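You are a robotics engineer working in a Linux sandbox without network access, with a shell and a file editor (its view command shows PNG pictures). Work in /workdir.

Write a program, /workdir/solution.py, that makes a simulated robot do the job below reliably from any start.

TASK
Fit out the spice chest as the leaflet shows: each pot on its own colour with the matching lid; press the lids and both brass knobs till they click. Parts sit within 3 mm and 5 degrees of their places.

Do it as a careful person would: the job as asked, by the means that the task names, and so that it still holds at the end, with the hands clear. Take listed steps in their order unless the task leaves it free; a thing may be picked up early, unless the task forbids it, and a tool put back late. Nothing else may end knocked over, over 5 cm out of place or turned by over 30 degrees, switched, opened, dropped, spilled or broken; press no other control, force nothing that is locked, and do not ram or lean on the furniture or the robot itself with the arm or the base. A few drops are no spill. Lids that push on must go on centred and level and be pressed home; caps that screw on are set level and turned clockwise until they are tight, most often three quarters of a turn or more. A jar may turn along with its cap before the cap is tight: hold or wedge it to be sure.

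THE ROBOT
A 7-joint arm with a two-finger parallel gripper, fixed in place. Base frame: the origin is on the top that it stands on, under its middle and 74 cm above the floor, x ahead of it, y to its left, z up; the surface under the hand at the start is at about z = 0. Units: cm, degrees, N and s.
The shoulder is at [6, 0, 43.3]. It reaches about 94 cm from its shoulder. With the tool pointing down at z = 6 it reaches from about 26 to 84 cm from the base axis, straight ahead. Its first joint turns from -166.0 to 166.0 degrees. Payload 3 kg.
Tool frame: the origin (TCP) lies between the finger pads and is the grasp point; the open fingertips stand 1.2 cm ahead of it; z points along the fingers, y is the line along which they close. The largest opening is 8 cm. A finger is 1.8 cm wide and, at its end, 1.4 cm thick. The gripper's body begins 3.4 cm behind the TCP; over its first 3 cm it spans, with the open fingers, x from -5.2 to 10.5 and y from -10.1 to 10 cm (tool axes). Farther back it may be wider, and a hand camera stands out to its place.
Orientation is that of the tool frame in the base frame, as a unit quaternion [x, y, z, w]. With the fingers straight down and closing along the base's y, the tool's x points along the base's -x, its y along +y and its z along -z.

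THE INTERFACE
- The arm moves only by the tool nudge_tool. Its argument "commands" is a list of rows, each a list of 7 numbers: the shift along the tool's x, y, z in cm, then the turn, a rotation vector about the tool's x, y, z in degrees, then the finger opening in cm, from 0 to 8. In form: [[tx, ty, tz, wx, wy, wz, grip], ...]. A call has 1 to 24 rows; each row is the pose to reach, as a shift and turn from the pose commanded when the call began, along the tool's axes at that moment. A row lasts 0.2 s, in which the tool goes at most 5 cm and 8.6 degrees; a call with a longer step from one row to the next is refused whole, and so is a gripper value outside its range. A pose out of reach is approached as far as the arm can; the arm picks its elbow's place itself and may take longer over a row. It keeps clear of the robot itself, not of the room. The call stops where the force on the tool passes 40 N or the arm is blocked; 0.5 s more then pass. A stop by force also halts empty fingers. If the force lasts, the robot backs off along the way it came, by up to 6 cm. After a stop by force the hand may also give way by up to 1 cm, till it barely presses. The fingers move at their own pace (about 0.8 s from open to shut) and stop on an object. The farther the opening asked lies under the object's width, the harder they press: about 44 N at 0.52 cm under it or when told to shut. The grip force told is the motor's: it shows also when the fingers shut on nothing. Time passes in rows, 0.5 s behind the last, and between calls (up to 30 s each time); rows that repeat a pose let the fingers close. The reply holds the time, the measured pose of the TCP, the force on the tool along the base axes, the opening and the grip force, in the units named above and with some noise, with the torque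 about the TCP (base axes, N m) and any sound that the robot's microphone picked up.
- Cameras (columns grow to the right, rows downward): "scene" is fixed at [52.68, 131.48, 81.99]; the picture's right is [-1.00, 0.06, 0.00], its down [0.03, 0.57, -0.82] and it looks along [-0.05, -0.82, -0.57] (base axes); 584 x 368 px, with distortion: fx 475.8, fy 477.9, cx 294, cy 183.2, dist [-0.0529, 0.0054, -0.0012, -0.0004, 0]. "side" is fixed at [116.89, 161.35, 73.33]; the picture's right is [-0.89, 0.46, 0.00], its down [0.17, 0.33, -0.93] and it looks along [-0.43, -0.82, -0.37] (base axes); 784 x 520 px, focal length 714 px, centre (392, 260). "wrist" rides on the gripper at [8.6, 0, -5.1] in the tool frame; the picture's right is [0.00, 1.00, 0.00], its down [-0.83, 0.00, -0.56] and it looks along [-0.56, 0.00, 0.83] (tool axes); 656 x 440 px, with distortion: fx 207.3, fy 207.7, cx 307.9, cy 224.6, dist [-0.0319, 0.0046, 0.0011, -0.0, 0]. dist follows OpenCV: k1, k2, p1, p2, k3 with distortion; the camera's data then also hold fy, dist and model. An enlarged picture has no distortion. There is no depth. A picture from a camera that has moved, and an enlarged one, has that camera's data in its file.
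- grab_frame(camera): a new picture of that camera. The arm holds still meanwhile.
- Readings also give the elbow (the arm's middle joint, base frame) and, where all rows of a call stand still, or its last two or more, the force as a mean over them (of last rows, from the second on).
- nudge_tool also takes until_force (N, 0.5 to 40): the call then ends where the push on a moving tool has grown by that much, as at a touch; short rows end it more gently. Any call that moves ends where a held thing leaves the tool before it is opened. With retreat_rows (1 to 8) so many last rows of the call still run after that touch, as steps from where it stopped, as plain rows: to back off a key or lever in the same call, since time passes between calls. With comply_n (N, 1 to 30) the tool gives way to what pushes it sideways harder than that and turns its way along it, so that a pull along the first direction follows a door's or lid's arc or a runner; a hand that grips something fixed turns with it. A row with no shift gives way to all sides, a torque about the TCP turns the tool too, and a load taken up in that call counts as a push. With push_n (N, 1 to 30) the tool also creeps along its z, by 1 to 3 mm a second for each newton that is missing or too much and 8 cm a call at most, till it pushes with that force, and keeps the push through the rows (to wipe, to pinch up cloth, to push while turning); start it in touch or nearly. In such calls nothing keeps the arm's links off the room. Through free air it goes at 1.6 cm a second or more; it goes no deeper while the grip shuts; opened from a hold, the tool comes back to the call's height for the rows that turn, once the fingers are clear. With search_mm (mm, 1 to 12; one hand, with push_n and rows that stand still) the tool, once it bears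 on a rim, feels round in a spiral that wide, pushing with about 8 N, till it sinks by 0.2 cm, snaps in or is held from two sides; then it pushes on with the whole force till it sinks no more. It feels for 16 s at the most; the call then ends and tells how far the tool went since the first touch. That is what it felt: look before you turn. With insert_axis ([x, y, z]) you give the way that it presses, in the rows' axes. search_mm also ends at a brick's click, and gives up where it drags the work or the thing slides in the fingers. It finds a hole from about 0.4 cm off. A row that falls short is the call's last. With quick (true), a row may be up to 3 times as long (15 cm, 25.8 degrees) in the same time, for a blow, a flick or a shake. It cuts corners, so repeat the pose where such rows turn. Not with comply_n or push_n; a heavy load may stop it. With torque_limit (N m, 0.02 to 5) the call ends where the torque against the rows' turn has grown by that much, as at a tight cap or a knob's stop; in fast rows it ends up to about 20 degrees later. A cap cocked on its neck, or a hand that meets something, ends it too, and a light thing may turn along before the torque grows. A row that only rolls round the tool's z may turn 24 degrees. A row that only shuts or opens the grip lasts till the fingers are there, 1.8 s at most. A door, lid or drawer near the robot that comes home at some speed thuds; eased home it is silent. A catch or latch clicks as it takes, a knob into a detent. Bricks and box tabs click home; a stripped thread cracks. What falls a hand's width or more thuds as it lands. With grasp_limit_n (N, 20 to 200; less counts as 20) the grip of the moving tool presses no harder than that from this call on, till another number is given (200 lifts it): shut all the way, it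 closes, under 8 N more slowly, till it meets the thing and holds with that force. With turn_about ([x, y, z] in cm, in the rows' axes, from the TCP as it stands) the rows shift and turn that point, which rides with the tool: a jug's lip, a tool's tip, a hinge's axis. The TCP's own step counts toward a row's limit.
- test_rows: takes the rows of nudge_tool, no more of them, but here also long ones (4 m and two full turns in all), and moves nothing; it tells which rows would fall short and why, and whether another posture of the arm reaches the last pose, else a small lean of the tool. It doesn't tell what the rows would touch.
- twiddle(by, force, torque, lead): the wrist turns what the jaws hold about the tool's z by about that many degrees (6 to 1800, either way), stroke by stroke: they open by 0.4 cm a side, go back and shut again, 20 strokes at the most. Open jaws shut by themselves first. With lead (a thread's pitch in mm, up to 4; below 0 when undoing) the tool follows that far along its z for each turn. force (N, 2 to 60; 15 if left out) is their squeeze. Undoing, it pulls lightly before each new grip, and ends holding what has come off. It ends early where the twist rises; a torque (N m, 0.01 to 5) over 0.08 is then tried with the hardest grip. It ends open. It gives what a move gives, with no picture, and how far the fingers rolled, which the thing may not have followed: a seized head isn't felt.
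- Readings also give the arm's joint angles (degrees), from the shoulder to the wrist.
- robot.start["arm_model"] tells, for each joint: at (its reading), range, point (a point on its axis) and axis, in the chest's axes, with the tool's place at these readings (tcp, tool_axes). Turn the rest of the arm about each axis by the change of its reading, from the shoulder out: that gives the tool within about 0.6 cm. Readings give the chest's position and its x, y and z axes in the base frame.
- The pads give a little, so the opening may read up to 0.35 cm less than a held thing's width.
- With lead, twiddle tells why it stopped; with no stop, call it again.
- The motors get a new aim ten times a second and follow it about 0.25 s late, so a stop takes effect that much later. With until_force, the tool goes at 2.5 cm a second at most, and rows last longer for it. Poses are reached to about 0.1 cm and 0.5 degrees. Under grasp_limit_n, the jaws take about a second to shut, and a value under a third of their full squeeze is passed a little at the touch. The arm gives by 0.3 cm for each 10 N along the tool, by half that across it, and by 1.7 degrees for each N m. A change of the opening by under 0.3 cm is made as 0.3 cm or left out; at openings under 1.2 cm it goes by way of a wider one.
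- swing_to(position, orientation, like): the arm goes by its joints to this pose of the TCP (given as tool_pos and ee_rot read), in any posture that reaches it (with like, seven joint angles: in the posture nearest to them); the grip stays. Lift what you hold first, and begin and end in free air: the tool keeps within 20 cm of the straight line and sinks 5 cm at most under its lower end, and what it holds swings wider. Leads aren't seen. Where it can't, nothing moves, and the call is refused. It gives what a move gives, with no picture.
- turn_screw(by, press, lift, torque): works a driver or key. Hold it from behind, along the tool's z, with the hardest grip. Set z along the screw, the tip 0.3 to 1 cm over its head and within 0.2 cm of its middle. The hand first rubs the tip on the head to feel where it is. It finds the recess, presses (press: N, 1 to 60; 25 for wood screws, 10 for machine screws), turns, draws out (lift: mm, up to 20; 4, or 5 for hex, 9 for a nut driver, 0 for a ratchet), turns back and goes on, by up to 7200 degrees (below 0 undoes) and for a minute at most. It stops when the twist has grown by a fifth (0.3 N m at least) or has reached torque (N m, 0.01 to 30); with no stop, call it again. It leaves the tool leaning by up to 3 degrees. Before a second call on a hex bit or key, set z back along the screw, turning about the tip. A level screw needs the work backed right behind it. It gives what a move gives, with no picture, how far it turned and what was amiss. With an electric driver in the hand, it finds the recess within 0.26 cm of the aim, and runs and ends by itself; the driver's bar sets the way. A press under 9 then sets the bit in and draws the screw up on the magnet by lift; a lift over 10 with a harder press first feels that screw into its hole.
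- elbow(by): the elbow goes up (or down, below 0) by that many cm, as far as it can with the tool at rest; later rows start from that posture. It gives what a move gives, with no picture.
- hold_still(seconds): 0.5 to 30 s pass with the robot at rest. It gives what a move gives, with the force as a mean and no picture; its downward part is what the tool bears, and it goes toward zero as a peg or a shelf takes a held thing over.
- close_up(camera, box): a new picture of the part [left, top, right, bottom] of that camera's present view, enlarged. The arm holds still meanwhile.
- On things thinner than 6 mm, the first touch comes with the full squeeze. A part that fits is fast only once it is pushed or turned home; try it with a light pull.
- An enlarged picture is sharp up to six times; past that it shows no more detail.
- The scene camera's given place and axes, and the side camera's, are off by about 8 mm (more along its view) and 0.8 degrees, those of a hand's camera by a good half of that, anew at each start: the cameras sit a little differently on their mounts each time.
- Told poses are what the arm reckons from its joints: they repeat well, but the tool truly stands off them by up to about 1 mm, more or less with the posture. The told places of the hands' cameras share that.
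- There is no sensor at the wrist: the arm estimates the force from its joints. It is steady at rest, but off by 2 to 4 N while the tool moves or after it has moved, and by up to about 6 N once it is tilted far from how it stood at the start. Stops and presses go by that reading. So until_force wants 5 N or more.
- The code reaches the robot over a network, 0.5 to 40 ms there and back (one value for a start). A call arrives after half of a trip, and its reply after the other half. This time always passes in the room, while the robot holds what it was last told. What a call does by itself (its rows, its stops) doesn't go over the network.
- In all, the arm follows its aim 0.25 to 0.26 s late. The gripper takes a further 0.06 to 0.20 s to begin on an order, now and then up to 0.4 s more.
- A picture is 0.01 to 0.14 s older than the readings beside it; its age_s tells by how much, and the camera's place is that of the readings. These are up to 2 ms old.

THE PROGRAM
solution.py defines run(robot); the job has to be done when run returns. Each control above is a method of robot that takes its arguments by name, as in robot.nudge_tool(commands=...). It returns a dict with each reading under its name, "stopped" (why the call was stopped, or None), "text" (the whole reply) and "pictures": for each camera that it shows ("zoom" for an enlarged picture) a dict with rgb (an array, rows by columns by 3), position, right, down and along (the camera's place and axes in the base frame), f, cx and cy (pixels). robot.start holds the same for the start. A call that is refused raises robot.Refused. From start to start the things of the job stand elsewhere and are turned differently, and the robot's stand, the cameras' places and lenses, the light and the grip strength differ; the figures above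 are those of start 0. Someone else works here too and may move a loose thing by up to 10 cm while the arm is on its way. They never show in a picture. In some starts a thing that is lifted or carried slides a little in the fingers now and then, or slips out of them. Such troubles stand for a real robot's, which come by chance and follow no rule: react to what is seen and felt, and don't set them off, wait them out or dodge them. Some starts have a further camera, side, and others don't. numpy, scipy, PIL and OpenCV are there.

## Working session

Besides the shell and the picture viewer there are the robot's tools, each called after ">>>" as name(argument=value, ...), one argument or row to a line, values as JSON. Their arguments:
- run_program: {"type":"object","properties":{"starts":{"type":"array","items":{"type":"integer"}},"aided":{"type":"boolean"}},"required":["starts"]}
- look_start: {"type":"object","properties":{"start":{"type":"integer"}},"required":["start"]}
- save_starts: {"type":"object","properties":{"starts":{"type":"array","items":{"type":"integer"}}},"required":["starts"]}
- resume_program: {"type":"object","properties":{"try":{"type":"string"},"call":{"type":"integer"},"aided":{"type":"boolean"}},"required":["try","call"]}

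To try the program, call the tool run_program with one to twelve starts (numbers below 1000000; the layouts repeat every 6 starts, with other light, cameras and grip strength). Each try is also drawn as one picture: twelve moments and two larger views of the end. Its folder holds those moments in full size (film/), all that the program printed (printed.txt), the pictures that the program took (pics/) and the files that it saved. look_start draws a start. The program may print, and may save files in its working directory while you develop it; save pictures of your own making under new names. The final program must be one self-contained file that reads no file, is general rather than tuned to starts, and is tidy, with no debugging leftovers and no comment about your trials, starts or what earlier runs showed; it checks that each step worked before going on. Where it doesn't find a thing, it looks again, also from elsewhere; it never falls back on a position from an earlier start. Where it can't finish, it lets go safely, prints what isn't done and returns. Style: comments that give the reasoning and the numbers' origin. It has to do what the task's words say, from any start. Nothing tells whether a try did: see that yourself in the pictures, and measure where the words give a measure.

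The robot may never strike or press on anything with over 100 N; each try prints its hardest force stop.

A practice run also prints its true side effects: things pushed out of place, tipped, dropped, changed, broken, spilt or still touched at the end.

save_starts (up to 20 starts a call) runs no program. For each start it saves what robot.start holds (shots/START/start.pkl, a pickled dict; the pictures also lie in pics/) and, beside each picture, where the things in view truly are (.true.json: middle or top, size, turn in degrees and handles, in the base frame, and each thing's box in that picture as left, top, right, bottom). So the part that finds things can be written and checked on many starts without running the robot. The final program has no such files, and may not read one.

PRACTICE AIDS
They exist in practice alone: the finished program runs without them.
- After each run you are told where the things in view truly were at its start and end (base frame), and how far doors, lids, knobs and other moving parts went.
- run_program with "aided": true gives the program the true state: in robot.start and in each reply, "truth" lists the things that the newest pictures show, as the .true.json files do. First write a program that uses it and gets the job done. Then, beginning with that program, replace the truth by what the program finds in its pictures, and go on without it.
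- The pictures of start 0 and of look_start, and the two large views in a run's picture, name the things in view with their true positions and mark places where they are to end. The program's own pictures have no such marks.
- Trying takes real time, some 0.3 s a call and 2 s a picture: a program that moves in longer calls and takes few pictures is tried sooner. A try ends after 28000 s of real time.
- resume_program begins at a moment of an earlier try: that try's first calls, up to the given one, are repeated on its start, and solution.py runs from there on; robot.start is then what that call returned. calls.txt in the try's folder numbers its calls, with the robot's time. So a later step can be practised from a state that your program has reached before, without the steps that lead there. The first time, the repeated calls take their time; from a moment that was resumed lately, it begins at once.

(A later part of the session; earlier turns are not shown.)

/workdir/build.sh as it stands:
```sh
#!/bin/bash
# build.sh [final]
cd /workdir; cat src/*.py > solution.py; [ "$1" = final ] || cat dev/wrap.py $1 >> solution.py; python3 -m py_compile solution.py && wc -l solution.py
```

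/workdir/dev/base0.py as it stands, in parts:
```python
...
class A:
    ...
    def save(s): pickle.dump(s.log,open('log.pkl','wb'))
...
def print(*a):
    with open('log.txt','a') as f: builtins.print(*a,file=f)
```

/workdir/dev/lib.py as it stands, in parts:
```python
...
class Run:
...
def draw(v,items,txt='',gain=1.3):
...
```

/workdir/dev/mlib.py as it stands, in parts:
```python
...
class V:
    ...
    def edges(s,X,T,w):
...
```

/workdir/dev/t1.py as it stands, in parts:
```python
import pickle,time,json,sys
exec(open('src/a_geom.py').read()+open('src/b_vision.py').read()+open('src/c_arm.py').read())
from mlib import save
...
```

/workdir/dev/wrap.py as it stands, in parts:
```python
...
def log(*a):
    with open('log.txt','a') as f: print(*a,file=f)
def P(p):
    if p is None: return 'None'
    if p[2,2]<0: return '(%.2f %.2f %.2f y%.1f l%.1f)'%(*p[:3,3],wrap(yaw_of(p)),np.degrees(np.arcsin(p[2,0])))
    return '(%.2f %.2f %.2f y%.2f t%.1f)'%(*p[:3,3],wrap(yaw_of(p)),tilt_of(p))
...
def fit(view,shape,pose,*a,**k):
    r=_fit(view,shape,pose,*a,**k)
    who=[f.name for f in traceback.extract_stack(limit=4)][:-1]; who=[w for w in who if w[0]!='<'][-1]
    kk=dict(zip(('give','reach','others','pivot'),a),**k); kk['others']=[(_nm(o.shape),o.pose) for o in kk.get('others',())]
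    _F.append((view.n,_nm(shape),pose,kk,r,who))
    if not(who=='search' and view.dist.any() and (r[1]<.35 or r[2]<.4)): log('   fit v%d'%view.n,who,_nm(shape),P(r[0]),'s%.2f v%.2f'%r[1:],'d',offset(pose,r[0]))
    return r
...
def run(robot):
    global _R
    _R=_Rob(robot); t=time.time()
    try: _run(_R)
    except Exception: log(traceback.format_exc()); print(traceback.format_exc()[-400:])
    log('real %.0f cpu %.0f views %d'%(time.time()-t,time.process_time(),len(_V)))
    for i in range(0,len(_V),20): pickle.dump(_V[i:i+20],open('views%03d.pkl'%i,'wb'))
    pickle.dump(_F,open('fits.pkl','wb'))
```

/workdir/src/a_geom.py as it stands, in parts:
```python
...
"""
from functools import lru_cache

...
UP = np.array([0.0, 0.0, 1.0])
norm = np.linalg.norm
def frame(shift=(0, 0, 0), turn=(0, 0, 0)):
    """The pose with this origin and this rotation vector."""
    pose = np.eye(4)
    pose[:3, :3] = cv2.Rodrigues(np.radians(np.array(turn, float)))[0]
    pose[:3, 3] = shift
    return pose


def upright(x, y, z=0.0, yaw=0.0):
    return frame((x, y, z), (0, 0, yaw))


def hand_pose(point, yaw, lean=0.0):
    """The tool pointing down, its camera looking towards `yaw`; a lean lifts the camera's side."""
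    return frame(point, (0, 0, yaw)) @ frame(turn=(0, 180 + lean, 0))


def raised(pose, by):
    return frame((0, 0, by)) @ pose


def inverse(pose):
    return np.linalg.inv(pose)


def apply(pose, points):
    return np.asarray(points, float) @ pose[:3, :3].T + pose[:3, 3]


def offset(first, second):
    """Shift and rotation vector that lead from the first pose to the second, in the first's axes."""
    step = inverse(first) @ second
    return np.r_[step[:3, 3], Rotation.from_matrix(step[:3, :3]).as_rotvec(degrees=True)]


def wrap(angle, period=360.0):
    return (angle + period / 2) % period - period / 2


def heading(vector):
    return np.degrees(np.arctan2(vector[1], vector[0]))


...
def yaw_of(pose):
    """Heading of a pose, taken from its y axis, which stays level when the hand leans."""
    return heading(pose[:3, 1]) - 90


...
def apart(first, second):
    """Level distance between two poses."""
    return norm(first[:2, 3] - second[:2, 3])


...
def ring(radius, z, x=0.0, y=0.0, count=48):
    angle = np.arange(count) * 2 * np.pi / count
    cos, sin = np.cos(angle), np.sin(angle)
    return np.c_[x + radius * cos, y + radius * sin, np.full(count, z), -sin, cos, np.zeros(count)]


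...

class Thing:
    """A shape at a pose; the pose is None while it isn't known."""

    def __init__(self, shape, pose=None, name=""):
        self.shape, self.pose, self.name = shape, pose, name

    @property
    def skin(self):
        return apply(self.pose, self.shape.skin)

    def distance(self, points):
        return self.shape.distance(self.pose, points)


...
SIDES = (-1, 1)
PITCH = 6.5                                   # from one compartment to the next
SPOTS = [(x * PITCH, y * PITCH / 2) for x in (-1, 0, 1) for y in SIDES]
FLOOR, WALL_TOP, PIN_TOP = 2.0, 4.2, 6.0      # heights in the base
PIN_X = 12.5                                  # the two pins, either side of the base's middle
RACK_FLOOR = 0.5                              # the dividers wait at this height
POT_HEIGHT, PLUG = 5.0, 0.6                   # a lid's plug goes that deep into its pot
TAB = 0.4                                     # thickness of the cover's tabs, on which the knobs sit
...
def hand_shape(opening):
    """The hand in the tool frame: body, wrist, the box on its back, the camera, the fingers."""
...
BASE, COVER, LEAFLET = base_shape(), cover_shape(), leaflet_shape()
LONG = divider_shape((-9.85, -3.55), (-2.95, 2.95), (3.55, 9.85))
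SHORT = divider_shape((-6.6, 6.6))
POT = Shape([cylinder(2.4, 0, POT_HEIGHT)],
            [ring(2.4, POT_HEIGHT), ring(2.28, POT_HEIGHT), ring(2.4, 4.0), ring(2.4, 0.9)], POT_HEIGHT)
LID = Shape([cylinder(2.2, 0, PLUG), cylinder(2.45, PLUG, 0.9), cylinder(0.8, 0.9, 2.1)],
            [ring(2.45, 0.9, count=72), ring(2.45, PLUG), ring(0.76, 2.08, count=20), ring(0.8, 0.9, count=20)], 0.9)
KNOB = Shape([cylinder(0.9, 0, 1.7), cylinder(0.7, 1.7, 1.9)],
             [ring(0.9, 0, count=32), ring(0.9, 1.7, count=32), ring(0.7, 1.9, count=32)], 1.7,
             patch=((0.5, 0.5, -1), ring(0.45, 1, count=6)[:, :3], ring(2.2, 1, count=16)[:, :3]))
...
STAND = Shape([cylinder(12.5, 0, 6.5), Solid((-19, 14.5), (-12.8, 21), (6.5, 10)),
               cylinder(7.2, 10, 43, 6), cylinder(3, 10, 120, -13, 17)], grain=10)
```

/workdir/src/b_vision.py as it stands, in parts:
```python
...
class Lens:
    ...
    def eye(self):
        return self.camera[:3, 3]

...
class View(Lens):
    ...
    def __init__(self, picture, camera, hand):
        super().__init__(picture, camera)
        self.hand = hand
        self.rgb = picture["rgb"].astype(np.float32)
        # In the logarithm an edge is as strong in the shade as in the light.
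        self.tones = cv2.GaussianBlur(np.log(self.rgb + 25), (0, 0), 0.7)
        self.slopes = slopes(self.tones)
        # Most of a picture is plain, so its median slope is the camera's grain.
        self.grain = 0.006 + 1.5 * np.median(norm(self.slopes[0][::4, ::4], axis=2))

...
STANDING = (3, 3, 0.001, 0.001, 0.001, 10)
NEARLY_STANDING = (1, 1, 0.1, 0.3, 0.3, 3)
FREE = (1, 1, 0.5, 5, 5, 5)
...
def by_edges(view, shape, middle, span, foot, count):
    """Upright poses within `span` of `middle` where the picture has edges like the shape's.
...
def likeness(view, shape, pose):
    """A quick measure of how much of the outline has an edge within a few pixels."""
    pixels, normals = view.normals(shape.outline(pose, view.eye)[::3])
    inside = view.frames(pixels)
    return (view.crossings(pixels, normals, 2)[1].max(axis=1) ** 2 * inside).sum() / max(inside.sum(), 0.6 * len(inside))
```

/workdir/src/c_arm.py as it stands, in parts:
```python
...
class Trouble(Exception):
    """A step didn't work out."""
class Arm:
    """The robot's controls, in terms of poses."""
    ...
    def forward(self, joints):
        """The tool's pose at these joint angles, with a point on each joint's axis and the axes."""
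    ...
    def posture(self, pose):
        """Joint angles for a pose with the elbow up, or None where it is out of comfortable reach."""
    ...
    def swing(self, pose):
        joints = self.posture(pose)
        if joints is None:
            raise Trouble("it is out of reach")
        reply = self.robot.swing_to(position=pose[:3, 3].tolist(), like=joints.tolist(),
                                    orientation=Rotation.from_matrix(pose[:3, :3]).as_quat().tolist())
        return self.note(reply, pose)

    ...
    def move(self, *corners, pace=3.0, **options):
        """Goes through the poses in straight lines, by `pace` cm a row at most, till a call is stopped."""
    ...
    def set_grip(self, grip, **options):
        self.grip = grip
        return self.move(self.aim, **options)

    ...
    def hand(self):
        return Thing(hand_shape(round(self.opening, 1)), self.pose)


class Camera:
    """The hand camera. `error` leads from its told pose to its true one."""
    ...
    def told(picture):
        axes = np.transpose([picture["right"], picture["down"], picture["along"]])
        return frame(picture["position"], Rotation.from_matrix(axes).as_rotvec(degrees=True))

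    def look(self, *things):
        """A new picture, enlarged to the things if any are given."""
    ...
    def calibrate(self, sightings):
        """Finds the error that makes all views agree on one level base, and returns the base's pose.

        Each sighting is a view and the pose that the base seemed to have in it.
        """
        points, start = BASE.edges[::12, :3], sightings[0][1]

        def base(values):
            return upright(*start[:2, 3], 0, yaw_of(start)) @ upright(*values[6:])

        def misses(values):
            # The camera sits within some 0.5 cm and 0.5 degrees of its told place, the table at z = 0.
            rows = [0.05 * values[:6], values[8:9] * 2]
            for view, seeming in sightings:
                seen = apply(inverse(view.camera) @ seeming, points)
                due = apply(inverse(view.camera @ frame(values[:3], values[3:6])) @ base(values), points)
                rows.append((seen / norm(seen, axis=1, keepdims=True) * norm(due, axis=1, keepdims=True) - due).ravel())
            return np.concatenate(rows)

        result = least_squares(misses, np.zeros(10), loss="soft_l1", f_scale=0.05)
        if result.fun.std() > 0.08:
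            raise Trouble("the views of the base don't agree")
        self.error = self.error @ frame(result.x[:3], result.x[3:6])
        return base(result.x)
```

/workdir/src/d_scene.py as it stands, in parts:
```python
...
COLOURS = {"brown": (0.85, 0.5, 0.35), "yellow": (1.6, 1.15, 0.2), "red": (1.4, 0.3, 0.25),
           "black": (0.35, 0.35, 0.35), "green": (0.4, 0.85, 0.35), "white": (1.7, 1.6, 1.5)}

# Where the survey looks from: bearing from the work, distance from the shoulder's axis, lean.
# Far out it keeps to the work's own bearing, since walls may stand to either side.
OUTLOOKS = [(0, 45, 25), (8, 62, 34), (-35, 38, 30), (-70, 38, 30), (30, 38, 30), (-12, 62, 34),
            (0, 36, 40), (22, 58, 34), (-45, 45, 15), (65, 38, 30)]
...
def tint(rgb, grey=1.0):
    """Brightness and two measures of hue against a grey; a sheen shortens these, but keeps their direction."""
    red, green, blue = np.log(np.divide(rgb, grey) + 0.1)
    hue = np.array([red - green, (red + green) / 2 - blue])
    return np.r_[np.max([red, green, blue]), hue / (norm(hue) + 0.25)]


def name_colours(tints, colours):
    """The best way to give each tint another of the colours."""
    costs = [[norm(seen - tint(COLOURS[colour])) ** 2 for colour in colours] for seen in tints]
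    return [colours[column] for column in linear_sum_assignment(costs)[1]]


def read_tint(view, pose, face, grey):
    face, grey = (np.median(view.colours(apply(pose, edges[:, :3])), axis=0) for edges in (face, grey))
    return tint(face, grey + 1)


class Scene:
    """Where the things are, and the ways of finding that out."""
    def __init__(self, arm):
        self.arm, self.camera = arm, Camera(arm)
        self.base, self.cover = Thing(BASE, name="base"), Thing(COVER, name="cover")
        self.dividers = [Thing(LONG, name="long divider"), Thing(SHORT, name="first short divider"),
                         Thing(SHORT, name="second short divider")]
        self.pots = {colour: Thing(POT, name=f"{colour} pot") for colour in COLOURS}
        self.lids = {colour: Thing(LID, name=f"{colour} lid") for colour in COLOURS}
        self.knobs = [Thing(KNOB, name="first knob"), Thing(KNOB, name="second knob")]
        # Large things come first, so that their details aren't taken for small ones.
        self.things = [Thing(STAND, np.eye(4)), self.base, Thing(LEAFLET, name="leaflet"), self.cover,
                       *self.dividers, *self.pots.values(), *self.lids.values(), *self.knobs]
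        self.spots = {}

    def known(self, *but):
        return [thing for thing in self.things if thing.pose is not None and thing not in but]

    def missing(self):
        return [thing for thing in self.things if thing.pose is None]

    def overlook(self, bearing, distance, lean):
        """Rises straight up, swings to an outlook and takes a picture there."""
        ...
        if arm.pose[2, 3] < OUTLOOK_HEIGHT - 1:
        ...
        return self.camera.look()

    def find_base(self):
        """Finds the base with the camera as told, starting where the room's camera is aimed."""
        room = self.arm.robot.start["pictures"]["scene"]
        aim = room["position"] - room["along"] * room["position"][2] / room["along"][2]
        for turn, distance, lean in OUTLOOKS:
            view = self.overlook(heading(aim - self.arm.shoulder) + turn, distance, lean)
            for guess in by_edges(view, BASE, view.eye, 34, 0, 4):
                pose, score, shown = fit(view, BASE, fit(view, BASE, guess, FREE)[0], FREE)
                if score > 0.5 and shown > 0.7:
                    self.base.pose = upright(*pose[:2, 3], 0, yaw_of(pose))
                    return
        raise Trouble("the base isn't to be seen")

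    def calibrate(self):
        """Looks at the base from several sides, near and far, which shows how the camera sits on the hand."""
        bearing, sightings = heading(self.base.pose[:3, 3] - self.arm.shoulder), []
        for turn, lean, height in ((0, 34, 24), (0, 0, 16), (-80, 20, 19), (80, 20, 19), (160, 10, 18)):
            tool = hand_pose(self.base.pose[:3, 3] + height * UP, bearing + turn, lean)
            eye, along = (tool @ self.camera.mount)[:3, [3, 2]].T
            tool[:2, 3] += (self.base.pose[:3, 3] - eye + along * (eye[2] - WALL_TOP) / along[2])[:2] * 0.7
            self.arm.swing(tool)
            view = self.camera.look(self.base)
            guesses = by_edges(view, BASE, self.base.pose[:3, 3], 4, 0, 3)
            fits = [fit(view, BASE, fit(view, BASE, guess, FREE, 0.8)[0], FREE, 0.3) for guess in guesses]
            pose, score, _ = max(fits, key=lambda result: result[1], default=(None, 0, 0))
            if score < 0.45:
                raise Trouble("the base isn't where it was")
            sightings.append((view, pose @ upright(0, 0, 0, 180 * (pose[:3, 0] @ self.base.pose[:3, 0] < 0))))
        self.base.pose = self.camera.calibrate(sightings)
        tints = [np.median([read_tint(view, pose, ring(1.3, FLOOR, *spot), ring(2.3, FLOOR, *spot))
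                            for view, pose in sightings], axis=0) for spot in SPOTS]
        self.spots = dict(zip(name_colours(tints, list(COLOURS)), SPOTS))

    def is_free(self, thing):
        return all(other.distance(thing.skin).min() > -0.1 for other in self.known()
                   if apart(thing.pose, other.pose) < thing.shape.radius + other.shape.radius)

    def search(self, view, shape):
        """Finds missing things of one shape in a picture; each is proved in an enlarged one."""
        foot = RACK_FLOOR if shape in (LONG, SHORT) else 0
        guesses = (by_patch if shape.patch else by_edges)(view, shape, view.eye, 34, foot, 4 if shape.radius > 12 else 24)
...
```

View /workdir/pics/a.png

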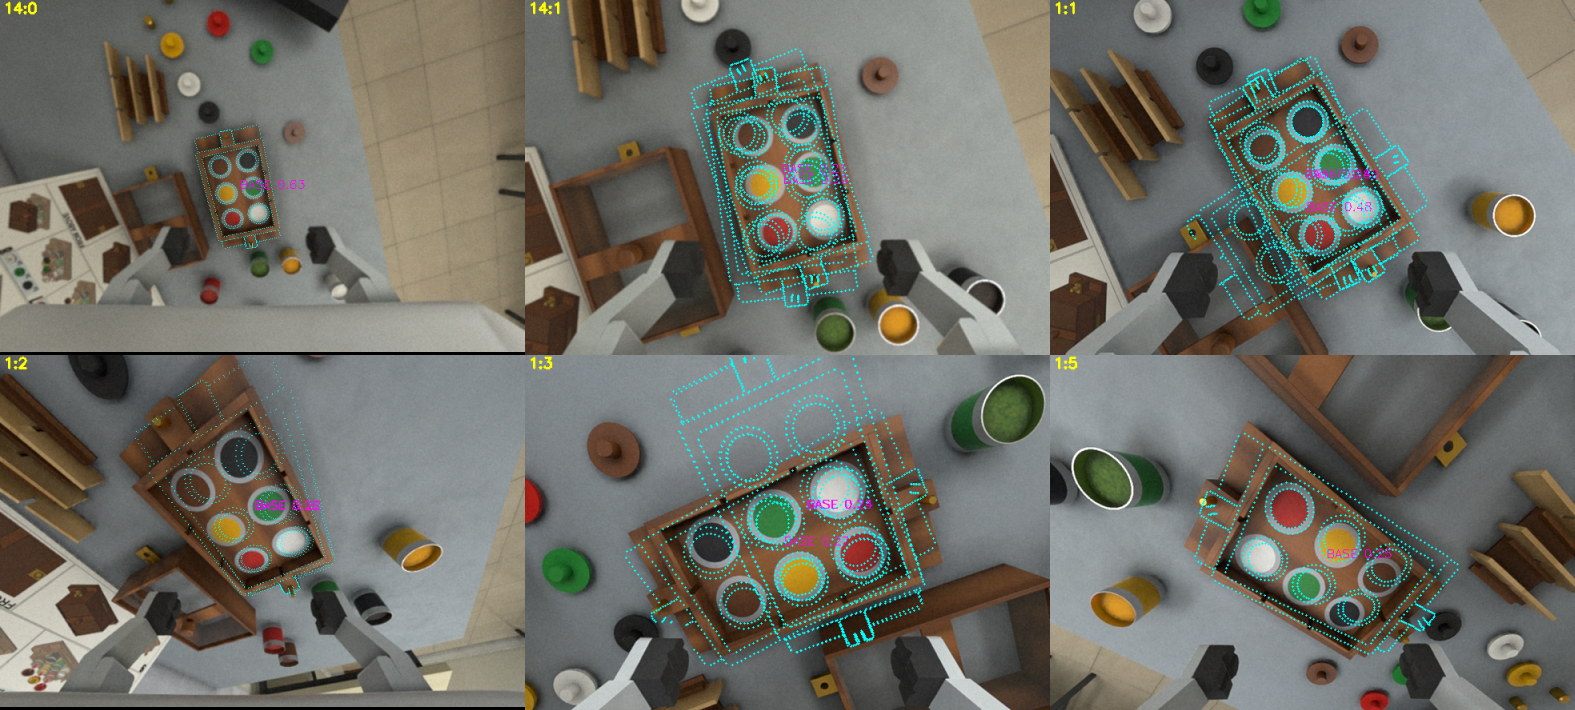

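```bash
cd /workdir && python3 - <<'E'
s=open('src/d_scene.py').read()
i=s.index('    def find_base(self):')
s=s[:i]+'''    def find_base(self):
        """Finds the base roughly, starting where the room's camera is aimed."""
        room = self.arm.robot.start["pictures"]["scene"]
        aim = room["position"] - room["along"] * room["position"][2] / room["along"][2]
        for turn, distance, lean in OUTLOOKS:
            view = self.overlook(heading(aim - self.arm.shoulder) + turn, distance, lean)
            pose = sight_base(view, view.eye, 34)
            if pose is not None:
                return upright(*pose[:2, 3], 0, yaw_of(pose))
        raise Trouble("the base isn't to be seen")

    def calibrate(self):
        """Looks at the base from several sides. That shows how the camera sits, and the spots' colours."""
        base, sightings = self.find_base(), []
        middle = base[:3, 3]
        self.bearing = heading(middle - self.arm.shoulder)
        for turn, lean, height in ((0, 34, 24), (0, 0, 16), (-80, 20, 19), (80, 20, 19), (160, 10, 18)):
            self.arm.swing(hand_pose(middle + height * UP, self.bearing + turn, lean))
            view = self.camera.look(Thing(BASE, base))
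            pose = sight_base(view, middle, 3)
            if pose is None:
                raise Trouble("the base isn't where it was")
            sightings.append((view, nearest(BASE, pose, base)))
        self.base.pose = self.camera.calibrate(sightings)
        tints = [np.median([read_tint(view, pose, ring(1.3, FLOOR, *spot), ring(2.3, FLOOR, *spot), 1.4)
                            for view, pose in sightings], axis=0) for spot in SPOTS]
        self.spots = dict(zip(name_colours(tints, list(COLOURS)), SPOTS))

    def is_free(self, thing):
        """Whether a thing could stand there without being inside a known one."""
        points = np.vstack([thing.skin, *(apply(thing.pose, solid.pose[:3, 3]) for solid in thing.shape.solids)])
        return all(other.distance(points).min() > -0.15 for other in self.known()
                   if apart(thing.pose, other.pose) < thing.shape.radius + other.shape.radius)

    def search(self, view, shape):
        """Finds missing things of one shape in a picture; each is proved in an enlarged one."""
        propose, foot = by_patch if shape.patch else by_edges, RACK_FLOOR if shape in (LONG, SHORT) else 0
        count, reach, least_shown = (4, 1.5, 0.4) if shape is LEAFLET else (24, 0.5, 0.7)
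        guesses = [pose for pose in propose(view, shape, view.eye, 34, foot, count)]
        fits = [fit(view, shape, guess, STANDING, reach, self.known()) for guess in guesses]
        for pose, score, shown in sorted(fits, key=lambda result: -result[1]):
            wanted = [thing for thing in self.missing() if thing.shape is shape]
            if wanted and score > FAINT and shown > least_shown and self.is_free(Thing(shape, pose)):
                close = self.camera.look(Thing(shape, pose))
                pose, score, _ = fit(close, shape, pose, others=self.known())
                if score > PLAIN:
                    wanted[0].pose = pose
                    if shape in FACES:
                        self.tints[wanted[0]] = read_tint(close, pose, FACES[shape], ring(4.5, 0))

    def survey(self):
        """Looks from one outlook after another till nothing is missing."""
        sought = self.missing()
        for turn, distance, lean in OUTLOOKS:
            if not self.missing():
                break
            view = self.overlook(self.bearing + turn, distance, lean)
            sought += self.review(view)
            for shape in dict.fromkeys(thing.shape for thing in self.missing()):
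                self.search(view, shape)
        # Pots and lids were entered as they came; comparing them all tells best which is which.
        for kind in (self.pots, self.lids):
            found = {colour: thing for colour, thing in kind.items() if thing in sought and thing.pose is not None}
            poses, tints = [thing.pose for thing in found.values()], [self.tints[thing] for thing in found.values()]
            colours = [colour for colour, thing in kind.items() if thing in sought]
            for thing in found.values():
                thing.pose = None
            for colour, pose in zip(name_colours(tints, colours) if found else (), poses):
                kind[colour].pose = pose

    def review(self, view):
        """Strikes out the loose things that a picture ought to show but doesn't, and returns them."""
        gone = []
        for thing in self.known(self.stand, self.leaflet, self.base, *self.fitted):
            if apart(thing.pose, view.camera) < 30:
                _, score, shown = fit(view, thing.shape, thing.pose, others=self.known(thing))
                if shown > 0.8 and score < FAINT and not self.locate(thing):
                    thing.pose = None
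                    gone.append(thing)
        return gone

    def locate(self, thing, view=None, give=STANDING, reach=0.5):
        """Corrects a thing's pose from a picture, and tells whether it was there."""
        view = view or self.camera.look(thing)
        pose, score, _ = fit(view, thing.shape, thing.pose, give, reach, self.known(thing))
        if score > FAINT:
            thing.pose = pose
        return score > FAINT
'''
s=s.replace('''def read_tint(view, pose, face, grey):
    face, grey = (np.median(view.colours(apply(pose, edges[:, :3])), axis=0) for edges in (face, grey))
    return tint(face, grey + 1)
''','''def read_tint(view, pose, face, grey, lightness=1.0):
    """The tint of a face against the grey round it, which takes out the light's strength and cast."""
    face, grey = (np.median(view.colours(apply(pose, edges[:, :3])), axis=0) for edges in (face, grey))
    return tint(face, (grey + 1) / lightness)


def sight_base(view, middle, span):
    """The pose that the base seems to have to a camera that may sit 2 cm off along its view."""
    fits = []
    for guess in by_edges(view, BASE, middle, span, 0, 3):
        sight = guess[:3, 3] + WALL_TOP * UP - view.eye
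        fits += [fit(view, BASE, frame(sight / norm(sight) * off) @ guess, FREE, 0.8) for off in (-2, -1, 0, 1, 2)]
    if fits:
        pose, score, shown = fit(view, BASE, max(fits, key=lambda result: result[1])[0], FREE, 0.3)
        if score > PLAIN and shown > 0.7:
            return pose
    return None
''')
s=s.replace('''        self.things = [Thing(STAND, np.eye(4)), self.base, Thing(LEAFLET, name="leaflet"), self.cover,
''','''        self.things = [self.stand, self.base, self.leaflet, self.cover,
''').replace('''        self.base, self.cover =''','''        self.stand, self.leaflet = Thing(STAND, np.eye(4)), Thing(LEAFLET, name="leaflet")
        self.base, self.cover =''').replace("self.spots = {}\n","self.bearing, self.spots, self.tints, self.fitted = 0.0, {}, {}, []\n")
s=s.replace('''# Where the survey looks from''','''FACES = {POT: ring(1.5, 3.0), LID: ring(1.6, 0.9)}      # where a pot's or lid's colour is read

# Shares of an outline that meet edges: a true fit has 0.6 to 0.9, a chance one under 0.45.
FAINT, PLAIN = 0.4, 0.53

# Where the survey looks from''')
open('src/d_scene.py','w').write(s)
s=open('src/a_geom.py').read()
s=s.replace('''class Thing:''','''def nearest(shape, pose, other):
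    """Of the poses in which the shape looks the same, the one that is turned most like the other."""
    turn = yaw_of(other) - yaw_of(pose)
    return pose @ upright(0, 0, 0, turn - wrap(turn, shape.period) if shape.period else turn)


class Thing:''')
open('src/a_geom.py','w').write(s)
E
cat > src/e_job.py <<'E'


# --------------------------------------------------------------------------------------- job

class Handling(NamedTuple):
    """How a kind of part is taken and put in."""
    width: float        # between the fingers
    play: float         # how much wider than that they open
    tips: float         # the fingertips' height over the part's foot
    entry: float        # how far over its seat the part can first touch anything
    slack: float        # how exactly it has to be lined up
    leans: tuple        # the hand's leans that may be used
    shifts: tuple = (0,)    # places along the part where it may be held


LEANS = (0, -10, 10, -20, 20, -28, 28, 35, 42, 48, 54)
HANDLING = {
    LONG: Handling(0.5, 1.5, 1.8, 2.2, 0.03, (0,), (1, -1, 2, -2, 4.6, -4.6, 6, -6)),
    SHORT: Handling(0.5, 1.5, 1.8, 3.2, 0.03, (0,), (1.7, -1.7, 3, -3)),
    POT: Handling(4.8, 1.2, 3.6, 3.2, 0.05, LEANS[:8]),
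    LID: Handling(1.6, 1.4, 1.05, 0.6, 0.04, LEANS),
    COVER: Handling(2.2, 1.6, 5.7, 4.3, 0.06, (0, 10, -10)),
    KNOB: Handling(1.8, 1.4, 0.45, 1.4, 0.03, LEANS),
}
STAND_OFF = 7.0         # from this far back the hand camera has the grasp point in mid picture


class Job:
    def __init__(self, robot):
        self.arm = Arm(robot)
        self.scene = Scene(self.arm)
        self.load = None

    # Planning

    def crowding(self, tool, opening, but=None):
        """How hemmed in the hand is; from 1 on it is too near something."""
        skin = hand_shape(round(opening, 1)).skin
        points, margins = apply(tool, skin), np.where(skin[:, 2] > -3.3, 0.15, 0.45)
        gaps = [points[:, 2]] + [thing.distance(points) for thing in self.scene.known(but)
                                 if apart(thing.pose, tool) < thing.shape.radius + 16]
        return sum((margins / np.maximum(gap, 0.01)).max() ** 2 for gap in gaps)

    def effort(self, tool, opening, thing):
        """The cost of working on a thing with the hand there, and of drawing back from it."""
        back = tool @ frame((0, 0, -STAND_OFF))
        crowding = self.crowding(tool, opening, thing)
        joints = self.arm.posture(tool) if crowding < 1 else None
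        if joints is None or self.arm.posture(back) is None or self.crowding(back, opening, thing) >= 1:
            return np.inf
        return 4 * crowding + (abs(joints[6] + 45) + 3 * abs(joints[4])) / 500

    def placings(self, thing, hold, seat):
        """The best turn of a seat for a thing that is held so, with its cost."""
        how = HANDLING[thing.shape]
        seats = [seat @ upright(0, 0, 0, turn) for turn in range(0, 360, thing.shape.period or 15)]
        costs = [self.effort(seat @ inverse(hold), how.width + how.play, thing) for seat in seats]
        return min(costs), seats[np.argmin(costs)]

    def plan(self, thing, seat):
        """The thing's pose in the hand that is best for both taking it and putting it in."""
        how, options = HANDLING[thing.shape], []
        for lean in how.leans:
            if any(cost < abs(lean) / 8 for cost, _ in options):
                break
            sin, cos = np.sin(np.radians(lean)), np.cos(np.radians(lean))
            # The pads' middle (0.3 past the TCP) lies on the part's axis, their lowest corner at `tips`.
            tool = hand_pose((0.3 * sin, 0, how.tips + 1.2 * cos + 0.9 * abs(sin)), 0, lean)
            grasps = [(upright(0, 0, 0, turn) @ upright(-shift, 0) @ tool, abs(lean) / 8 + 0.2 * rank)
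                      for turn in range(0, 360, thing.shape.period or 15) for rank, shift in enumerate(how.shifts)]
            costs = [cost + self.effort(thing.pose @ grasp, how.width + how.play, thing) for grasp, cost in grasps]
            if np.isfinite(min(costs)):
                hold = inverse(grasps[np.argmin(costs)][0])
                options.append((min(costs) + self.placings(thing, hold, seat)[0], hold))
        cost, hold = min(options, key=lambda option: option[0], default=(np.inf, None))
        log('PLAN', thing.name, P(thing.pose), [round(o[0], 2) for o in options], None if hold is None else P(thing.pose @ inverse(hold)))
        if not np.isfinite(cost):
            raise Trouble("there is no room for the hand")
        return hold

    # Moving

    def travel(self, goal, hold=None):
        """Brings the hand to a pose by the lowest swing that passes well clear of everything."""
        arm = self.arm
        skin = arm.hand.shape.skin[::3]
        if self.load:
            skin = np.vstack([skin, apply(hold, self.load.shape.skin[::3])])

        def is_clear(joints):
            points = apply(arm.forward(joints)[0], skin)
            return all(thing.distance(points).min() > 2 for thing in self.scene.known(self.load)
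                       if thing.pose[2, 3] + thing.shape.height + 2 > points[:, 2].min())

        for level in range(10, 36, 2):
            start, end = (raised(pose, max(0, level - pose[2, 3])) for pose in (arm.aim, goal))
            first, last = arm.posture(start), arm.posture(end)
            if first is not None and last is not None and all(map(is_clear, np.linspace(first, last, 25))):
                break
        else:
            raise Trouble("there is no clear way")
        if start[2, 3] > arm.aim[2, 3]:
            arm.move(start)
        arm.swing(end)
        if end[2, 3] > goal[2, 3]:
            arm.move(goal)

    def take(self, thing, seat):
        arm, scene, how = self.arm, self.scene, HANDLING[thing.shape]
        for _ in range(4):
            scene.survey()
            if thing.pose is None:
                raise Trouble("it isn't to be seen")
            hold, planned = self.plan(thing, seat), thing.pose
            arm.set_grip(how.width + how.play)
            self.travel(thing.pose @ inverse(hold) @ frame((0, 0, -STAND_OFF)))
            if scene.review(scene.camera.look()):
                continue
            if not scene.locate(thing):
                thing.pose = None
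                continue
            grasp = thing.pose @ inverse(hold)
            reply = arm.move(grasp @ frame((0, 0, -3.5)), grasp, pace=0.5, until_force=12)
            scene.locate(thing, give=NEARLY_STANDING)
            arm.set_grip(0)
            self.load = thing
            scene.locate(thing, give=FREE)
            hold = inverse(arm.pose) @ thing.pose
            if abs(grasp[2, 0]) > 0.1:
                arm.move(raised(grasp, 0.4), raised(grasp, 0.4) @ frame((0, 0, -STAND_OFF)), pace=1.5)
            else:
                arm.move(raised(grasp, STAND_OFF), pace=1.5)
            return hold

    def see_hold(self, view, hold):
        thing, arm = self.load, self.arm
        pose, score, _ = fit(view, thing.shape, arm.pose @ hold, (0.5, 0.1, 0.5, 1.5, 5, 3), 0.6, pivot=arm.pose)
        thing.pose = pose
        log('HOLD', offset(hold, inverse(arm.pose) @ pose))
        return inverse(arm.pose) @ pose

    def put(self, thing, anchor, place, hold):
        arm, scene, how = self.arm, self.scene, HANDLING[thing.shape]
        thing.pose = arm.pose @ hold
        hold = self.see_hold(scene.camera.look(thing), hold)
        seat = self.placings(thing, hold, anchor.pose @ place)[1]
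        self.travel(raised(seat, how.entry + 3.5) @ inverse(hold), hold)
        gap = how.entry + 0.5
        for k in range(6):
            thing.pose = arm.pose @ hold
            view = scene.camera.look(thing, anchor)
            hold = self.see_hold(view, hold)
            scene.locate(anchor, view)
            goal = raised(nearest(thing.shape, anchor.pose @ place, thing.pose), gap)
            miss = norm((apply(goal, thing.shape.skin) - thing.skin)[:, :2], axis=1).max()
            log('MISS %.3f' % miss, offset(thing.pose, goal))
            if k and miss < how.slack or k == 5:
                break
            tool = goal @ inverse(thing.pose) @ arm.aim
            arm.move(raised(tool, 0.6) @ frame((0.2, 0.2, 0), (0, 0, 1.5)), tool, pace=0.5 if k else 1.5)
        depth = thing.pose[2, 3] - (anchor.pose @ place)[2, 3]
        home = arm.pose[2, 3] - depth
        arm.move(raised(arm.aim, -depth - 0.3), pace=0.2, until_force=10)
        log('LEFT %.2f' % (arm.pose[2, 3] - home))
        thing.pose = arm.pose @ hold
        hold = self.see_hold(scene.camera.look(thing), hold)
        if thing.shape in (LID, KNOB):
            arm.move(raised(arm.aim, -(arm.pose[2, 3] - home) - 0.9), pace=0.1, until_force=25)
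            log('LEFT %.2f' % (arm.pose[2, 3] - home))
            arm.move(raised(arm.aim, 0.5))
        elif arm.pose[2, 3] - home > 0.3:
            arm.move(arm.aim, arm.aim, arm.aim, push_n=12, search_mm=2)
            arm.aim = arm.pose
            log('LEFT %.2f' % (arm.pose[2, 3] - home))
        arm.set_grip(how.width + how.play)
        self.load = None
        arm.move(arm.aim @ frame((0, 0, -STAND_OFF)))
        thing.pose = anchor.pose @ place
        scene.locate(thing, give=FREE)
        log('SEATED', thing.name, offset(anchor.pose @ place, thing.pose))
        thing.pose = upright(*thing.pose[:2, 3], (anchor.pose @ place)[2, 3], yaw_of(thing.pose))
        scene.fitted.append(thing)

    def steps(self):
        scene = self.scene
        steps = [(scene.dividers[0], scene.base, upright(0, 0, FLOOR))]
        steps += [(thing, scene.base, upright(s * PITCH / 2, 0, FLOOR, 90)) for thing, s in zip(scene.dividers[1:], SIDES)]
        steps += [(scene.pots[colour], scene.base, upright(*scene.spots[colour], FLOOR)) for colour in COLOURS]
        steps += [(scene.lids[colour], scene.pots[colour], upright(0, 0, POT_HEIGHT - PLUG)) for colour in COLOURS]
        steps += [(scene.cover, scene.base, upright(0, 0, WALL_TOP))]
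        return steps + [(thing, scene.cover, upright(s * PIN_X, 0, TAB)) for thing, s in zip(scene.knobs, SIDES)]


def run(robot):
    job = Job(robot)
    scene = job.scene
    scene.calibrate()
    log('CAL', offset(np.eye(4), scene.camera.error), scene.spots)
    scene.survey()
    for t in scene.things: log('THING', t.name, P(t.pose))
    for thing, anchor, place in job.steps():
        hold = job.take(thing, anchor.pose @ place)
        job.put(thing, anchor, place, hold)
E
sed -i 's/^from functools import lru_cache/from functools import lru_cache\nfrom typing import NamedTuple/' src/a_geom.py
sed -i "s/if not(who=='search' and view.dist.any() and (r\[1\]<.35 or r\[2\]<.4)):/if not(who in('search','sight_base') and (view.dist.any() or who=='sight_base') or who=='review' and (r[1]>.45 or r[2]<.8)):/" dev/wrap.py
./build.sh
```

```text
1067 solution.py
```

>>> run_program(
  starts=[14],
)

```text
start 14: the program ran to its end; ended at 6 s after 6 calls; force stops 0; side effects: none; picture: runs/007_start14/film.png
truly, at the start (base frame, cm): teak chest base middle [49.7, 20.6, 3.0], turned -141.0 degrees; long divider middle [42.4, -12.4, 2.1], turned -148.0 degrees; short divider middle [38.2, -5.6, 2.1], turned -148.0 degrees; short divider middle [40.3, -9.0, 2.1], turned -148.0 degrees; brown spice pot middle [79.6, 41.7, 2.5], turned -165.0 degrees; red spice pot middle [76.7, 25.5, 2.5], turned -120.0 degrees; yellow spice pot middle [60.1, 39.8, 2.5], turned -133.0 degrees; green spice pot middle [64.1, 33.3, 2.5], turned -148.0 degrees; black spice pot middle [53.0, 47.9, 2.5], turned -105.0 degrees; chest cover middle [64.9, 7.9, 3.9], turned -137.0 degrees; white spice pot middle [61.2, 54.8, 2.5], turned -130.0 degrees; red pot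 lid middle [19.4, 0.3, 1.1], turned -148.0 degrees; brown pot lid middle [31.9, 26.0, 1.1], turned -164.0 degrees; white pot lid middle [33.4, -0.2, 1.1], turned -124.0 degrees; green pot lid middle [20.1, 11.2, 1.1], turned -170.0 degrees; black pot lid middle [36.9, 6.3, 1.1], turned -131.0 degrees
truly, at the end (base frame, cm): teak chest base middle [49.7, 20.6, 3.0], turned -141.0 degrees; long divider middle [42.4, -12.4, 2.1], turned -148.0 degrees; short divider middle [38.2, -5.6, 2.1], turned -148.0 degrees; short divider middle [40.3, -9.0, 2.1], turned -148.0 degrees; brown spice pot middle [79.6, 41.7, 2.5], turned -165.0 degrees; red spice pot middle [76.7, 25.5, 2.5], turned -120.0 degrees; yellow spice pot middle [60.1, 39.8, 2.5], turned -133.0 degrees; green spice pot middle [64.1, 33.3, 2.5], turned -148.0 degrees; black spice pot middle [53.0, 47.9, 2.5], turned -105.0 degrees; chest cover middle [64.9, 7.9, 3.9], turned -137.0 degrees; white spice pot middle [61.2, 54.8, 2.5], turned -130.0 degrees; red pot lid middle [19.4, 0.3, 1.1], turned -148.0 degrees; brown pot lid middle [31.9, 26.0, 1.1], turned -164.0 degrees; white pot lid middle [33.4, -0.2, 1.1], turned -124.0 degrees; green pot lid middle [20.1, 11.2, 1.1], turned -170.0 degrees; black pot lid middle [36.9, 6.3, 1.1], turned -131.0 degrees
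Traceback (most recent call last):
  File "solution.py", line 1063, in run
    try: _run(_R)
         ~~~~^^^^
  File "solution.py", line 1012, in run
    scene.calibrate()
    ~~~~~~~~~~~~~~~^^
  File "solution.py", line 749, in calibrate
    raise Trouble("the base isn't where it was")
<run_path>.Trouble: the base isn't where it was
```

```bash
cd /workdir && cat > dev/q.py <<'E'
from lib import *
R=Run(14)
for f in R.F:
    if f[4][1]>.3: print(f[0],P(f[2]),P(f[4][0]),'%.2f %.2f'%f[4][1:])
ims=[]
for n in (1,2):
    f=[f for f in R.F if f[0]==n][-1]
    ims.append(draw(R.view(n),[(BASE,f[4][0],'',())]))
save('a',ims,2)
E
python3 dev/q.py
```

```text
0 (49.66 20.68 0.97 y40.00 t0.0) (49.84 20.52 -1.49 y39.24 t0.3) 0.59 1.00
0 (49.90 20.76 0.00 y40.00 t0.0) (49.82 20.51 -1.48 y39.25 t0.6) 0.63 1.00
0 (50.14 20.84 -0.97 y40.00 t0.0) (49.83 20.51 -1.50 y39.25 t0.6) 0.63 1.00
0 (50.38 20.93 -1.93 y40.00 t0.0) (49.83 20.51 -1.53 y39.25 t0.5) 0.63 1.00
0 (45.10 16.56 0.00 y40.00 t0.0) (44.64 16.43 -0.97 y39.65 t3.6) 0.38 1.00
0 (45.21 16.53 -0.99 y40.00 t0.0) (44.76 16.44 -1.30 y39.73 t1.8) 0.39 1.00
0 (45.32 16.49 -1.99 y40.00 t0.0) (44.82 16.44 -1.49 y39.71 t1.2) 0.39 1.00
0 (54.47 24.40 -1.85 y40.00 t0.0) (54.86 24.58 -1.55 y38.87 t0.9) 0.34 1.00
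0 (49.83 20.51 -1.53 y39.25 t0.5) (49.83 20.51 -1.52 y39.25 t0.5) 0.63 1.00
1 (49.99 20.44 0.99 y37.50 t0.0) (49.99 20.43 -0.05 y37.76 t6.6) 0.31 1.00
1 (50.13 20.51 0.00 y37.50 t0.0) (49.86 20.59 -0.46 y38.47 t4.1) 0.34 1.00
1 (50.27 20.57 -0.99 y37.50 t0.0) (49.72 20.53 -1.03 y38.73 t3.0) 0.45 1.00
1 (49.72 20.53 -1.03 y38.73 t3.0) (49.63 20.47 -1.48 y39.29 t0.3) 0.76 1.00
2 (51.62 20.89 -1.75 y37.50 t0.0) (51.51 21.11 -2.25 y39.05 t0.6) 0.32 1.00
2 (51.51 21.11 -2.25 y39.05 t0.6) (51.51 21.11 -2.25 y39.10 t0.6) 0.32 1.00
```

View /workdir/pics/a.png

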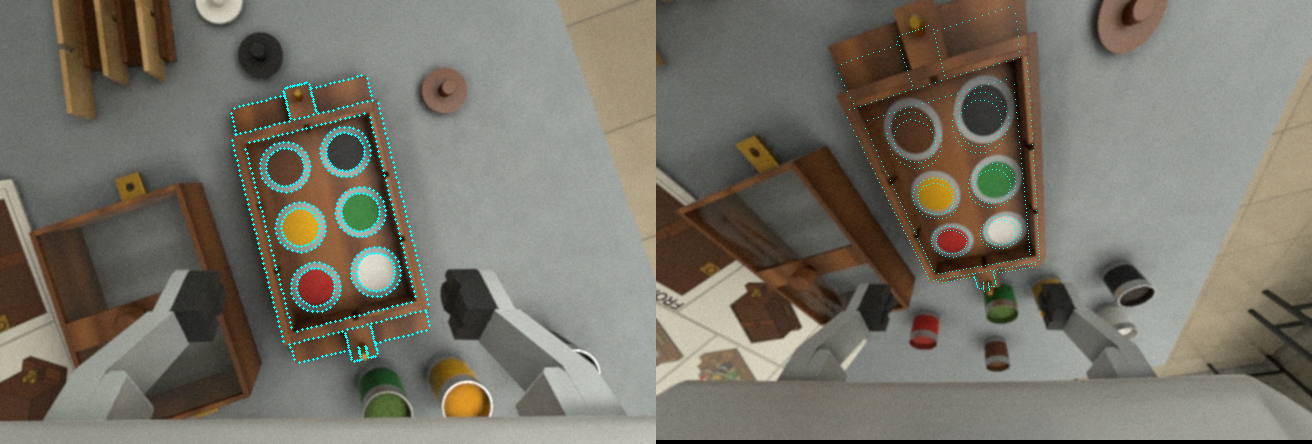

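```bash
cd /workdir && python3 - <<'E'
s=open('src/d_scene.py').read()
old=s[s.index('    fits = []\n    for guess in by_edges(view, BASE'):s.index('    if fits:\n')]
s=s.replace(old,'''    fits = [fit(view, BASE, guess, FREE, 0.8)
            for foot in (-1.8, -0.9, 0, 0.9, 1.8) for guess in by_edges(view, BASE, middle, span, foot, 2)]
''')
old=s[s.index('    def find_base(self):'):s.index('        self.spots = dict(zip(')]
s=s.replace(old,'''    def find_base(self):
        """A first sighting of the base; the search starts where the room's camera is aimed."""
        room = self.arm.robot.start["pictures"]["scene"]
        aim = room["position"] - room["along"] * room["position"][2] / room["along"][2]
        for turn, distance, lean in OUTLOOKS:
            view = self.overlook(heading(aim - self.arm.shoulder) + turn, distance, lean)
            pose = sight_base(view, view.eye, 28)
            if pose is not None:
                return view, pose
        raise Trouble("the base isn't to be seen")

    def calibrate(self):
        """Looks at the base from several sides. That shows how the camera sits, and the spots' colours."""
        sightings = [self.find_base()]
        self.base.pose = self.camera.calibrate(sightings)
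        middle = self.base.pose[:3, 3]
        self.bearing = heading(middle - self.arm.shoulder)
        for turn, lean, height in ((0, 0, 16), (-80, 20, 19), (0, 34, 17), (80, 20, 19), (160, 10, 18)):
            self.arm.swing(hand_pose(middle + height * UP, self.bearing + turn, lean))
            view = self.camera.look(self.base)
            pose = sight_base(view, middle, 3)
            if pose is None:
                raise Trouble("the base isn't where it was")
            sightings.append((view, nearest(BASE, pose, self.base.pose)))
            self.base.pose = self.camera.calibrate(sightings)
        tints = [np.median([read_tint(view, pose, ring(1.3, FLOOR, *spot), ring(2.3, FLOOR, *spot), 1.2)
                            for view, pose in sightings], axis=0) for spot in SPOTS]
''')
open('src/d_scene.py','w').write(s)
s=open('src/c_arm.py').read()
s=s.replace("due = apply(inverse(view.camera @ frame(","due = apply(inverse(self.told(view.picture) @ frame(").replace("self.error = self.error @ frame(","self.error = frame(")
open('src/c_arm.py','w').write(s)
s=open('src/b_vision.py').read()
s=s.replace("self.hand = hand\n","self.picture, self.hand = picture, hand\n")
open('src/b_vision.py','w').write(s)
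E
./build.sh
```

```text
1066 solution.py
```

>>> run_program(
  starts=[14],
)

```text
start 14: the program ran to its end; ended at 5 s after 4 calls; force stops 0; side effects: none; picture: runs/008_start14/film.png
truly, at the start (base frame, cm): teak chest base middle [49.7, 20.6, 3.0], turned -141.0 degrees; long divider middle [42.4, -12.4, 2.1], turned -148.0 degrees; short divider middle [38.2, -5.6, 2.1], turned -148.0 degrees; short divider middle [40.3, -9.0, 2.1], turned -148.0 degrees; brown spice pot middle [79.6, 41.7, 2.5], turned -165.0 degrees; red spice pot middle [76.7, 25.5, 2.5], turned -120.0 degrees; yellow spice pot middle [60.1, 39.8, 2.5], turned -133.0 degrees; green spice pot middle [64.1, 33.3, 2.5], turned -148.0 degrees; black spice pot middle [53.0, 47.9, 2.5], turned -105.0 degrees; chest cover middle [64.9, 7.9, 3.9], turned -137.0 degrees; white spice pot middle [61.2, 54.8, 2.5], turned -130.0 degrees; red pot lid middle [19.4, 0.3, 1.1], turned -148.0 degrees; brown pot lid middle [31.9, 26.0, 1.1], turned -164.0 degrees; white pot lid middle [33.4, -0.2, 1.1], turned -124.0 degrees; green pot lid middle [20.1, 11.2, 1.1], turned -170.0 degrees; black pot lid middle [36.9, 6.3, 1.1], turned -131.0 degrees
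truly, at the end (base frame, cm): teak chest base middle [49.7, 20.6, 3.0], turned -141.0 degrees; long divider middle [42.4, -12.4, 2.1], turned -148.0 degrees; short divider middle [38.2, -5.6, 2.1], turned -148.0 degrees; short divider middle [40.3, -9.0, 2.1], turned -148.0 degrees; brown spice pot middle [79.6, 41.7, 2.5], turned -165.0 degrees; red spice pot middle [76.7, 25.5, 2.5], turned -120.0 degrees; yellow spice pot middle [60.1, 39.8, 2.5], turned -133.0 degrees; green spice pot middle [64.1, 33.3, 2.5], turned -148.0 degrees; black spice pot middle [53.0, 47.9, 2.5], turned -105.0 degrees; chest cover middle [64.9, 7.9, 3.9], turned -137.0 degrees; white spice pot middle [61.2, 54.8, 2.5], turned -130.0 degrees; red pot lid middle [19.4, 0.3, 1.1], turned -148.0 degrees; brown pot lid middle [31.9, 26.0, 1.1], turned -164.0 degrees; white pot lid middle [33.4, -0.2, 1.1], turned -124.0 degrees; green pot lid middle [20.1, 11.2, 1.1], turned -170.0 degrees; black pot lid middle [36.9, 6.3, 1.1], turned -131.0 degrees
Traceback (most recent call last):
  File "solution.py", line 1062, in run
    try: _run(_R)
         ~~~~^^^^
  File "solution.py", line 1011, in run
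    scene.calibrate()
    ~~~~~~~~~~~~~~~^^
  File "solution.py", line 748, in calibrate
    raise Trouble("the base isn't where it was")
<run_path>.Trouble: the base isn't where it was
```

```bash
cd /workdir && sed -i 's/; print(traceback.format_exc()\[-400:\])/; print(traceback.format_exc().splitlines()[-1])/' dev/wrap.py && cat > dev/q.py <<'E'
from lib import *
R=Run(14)
for f in R.F:
    if f[4][1]>.3: print(f[0],P(f[2]),P(f[4][0]),'%.2f %.2f'%f[4][1:])
ims=[]
for n in (0,1):
    f=[f for f in R.F if f[0]==n][-1]; v=R.view(n)
    print(offset(Camera.told(v.picture),v.camera))
    ims.append(draw(v,[(BASE,f[4][0],'',())]))
save('a',ims,2)
E
python3 dev/q.py
```

```text
0 (49.90 20.46 -1.80 y40.00 t0.0) (49.83 20.51 -1.52 y39.25 t0.5) 0.63 1.00
0 (45.40 16.56 -1.80 y40.00 t0.0) (44.83 16.44 -1.49 y39.71 t1.3) 0.39 1.00
0 (49.90 20.46 -0.90 y40.00 t0.0) (49.83 20.51 -1.50 y39.25 t0.6) 0.63 1.00
0 (45.10 16.56 -0.90 y40.00 t0.0) (44.75 16.44 -1.28 y39.73 t1.9) 0.38 1.00
0 (49.90 20.76 0.00 y40.00 t0.0) (49.82 20.51 -1.48 y39.25 t0.6) 0.63 1.00
0 (50.20 20.46 0.90 y37.50 t0.0) (50.09 20.68 0.20 y38.37 t8.2) 0.35 1.00
0 (49.83 20.51 -1.52 y39.25 t0.5) (49.83 20.51 -1.52 y39.25 t0.5) 0.63 1.00
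[-0.  0.  0.  0. -0.  0.]
[ 0.    0.13 -1.43 -0.5   0.04  0.01]
```

```bash
cd /workdir && cat > dev/q.py <<'E'
from lib import *
R=Run(14)
for f in R.F:
    if f[0]==1: print(f[0],P(f[2]),P(f[4][0]),'%.2f %.2f'%f[4][1:])
v=R.view(1); p=upright(49.7,20.6,0,39.2)
for i in range(3):
    r=fit(v,BASE,p,FREE,.8); print(P(r[0]),r[1:],likeness(v,BASE,p)); p=r[0]
save('a',[draw(v,[(BASE,upright(49.7,20.6,0,39.2),'',())]),draw(v,[(BASE,p,'',())])],2)
print({k:v for k,v in v.picture.items() if k in('f','cx','cy','dist','fy')})
E
python3 dev/q.py; cat runs/008_start14/calls.txt
```

```text
1 (50.95 20.65 -1.80 y42.50 t0.0) (50.95 20.65 -1.80 y42.50 t0.0) 0.00 0.00
1 (50.95 19.45 -1.80 y32.50 t0.0) (50.95 19.45 -1.80 y32.50 t0.0) 0.00 0.00
1 (50.35 20.35 -0.90 y40.00 t0.0) (50.35 20.35 -0.90 y40.00 t0.0) 0.00 0.00
1 (50.05 21.55 -0.90 y35.00 t0.0) (50.05 21.55 -0.90 y35.00 t0.0) 0.00 0.00
1 (50.05 20.65 0.00 y40.00 t0.0) (50.05 20.65 0.00 y40.00 t0.0) 0.00 0.00
1 (50.65 20.95 0.00 y30.00 t0.0) (50.65 20.95 0.00 y30.00 t0.0) 0.00 0.00
1 (50.05 20.65 0.90 y40.00 t0.0) (50.05 20.65 0.90 y40.00 t0.0) 0.00 0.00
1 (50.05 21.25 0.90 y30.00 t0.0) (50.05 21.25 0.90 y30.00 t0.0) 0.00 0.00
1 (49.45 19.75 1.80 y37.50 t0.0) (49.45 19.75 1.80 y37.50 t0.0) 0.00 0.00
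1 (49.75 20.95 1.80 y42.50 t0.0) (49.75 20.95 1.80 y42.50 t0.0) 0.00 0.00
1 (50.95 20.65 -1.80 y42.50 t0.0) (50.95 20.65 -1.80 y42.50 t0.0) 0.00 0.00
(49.70 20.60 0.00 y39.20 t0.0) (0.0, 0.0) 0.7297209505606067
(49.70 20.60 0.00 y39.20 t0.0) (0.0, 0.0) 0.7297209505606067
(49.70 20.60 0.00 y39.20 t0.0) (0.0, 0.0) 0.7297209505606067
{'f': 207.3, 'cx': 307.9, 'cy': 224.6, 'fy': 207.7, 'dist': array([-0.03,  0.  ,  0.  , -0.  ,  0.  ])}
1 1.5 s swing_to
2 1.5 s grab_frame
3 4.8 s swing_to
4 4.8 s grab_frame
```

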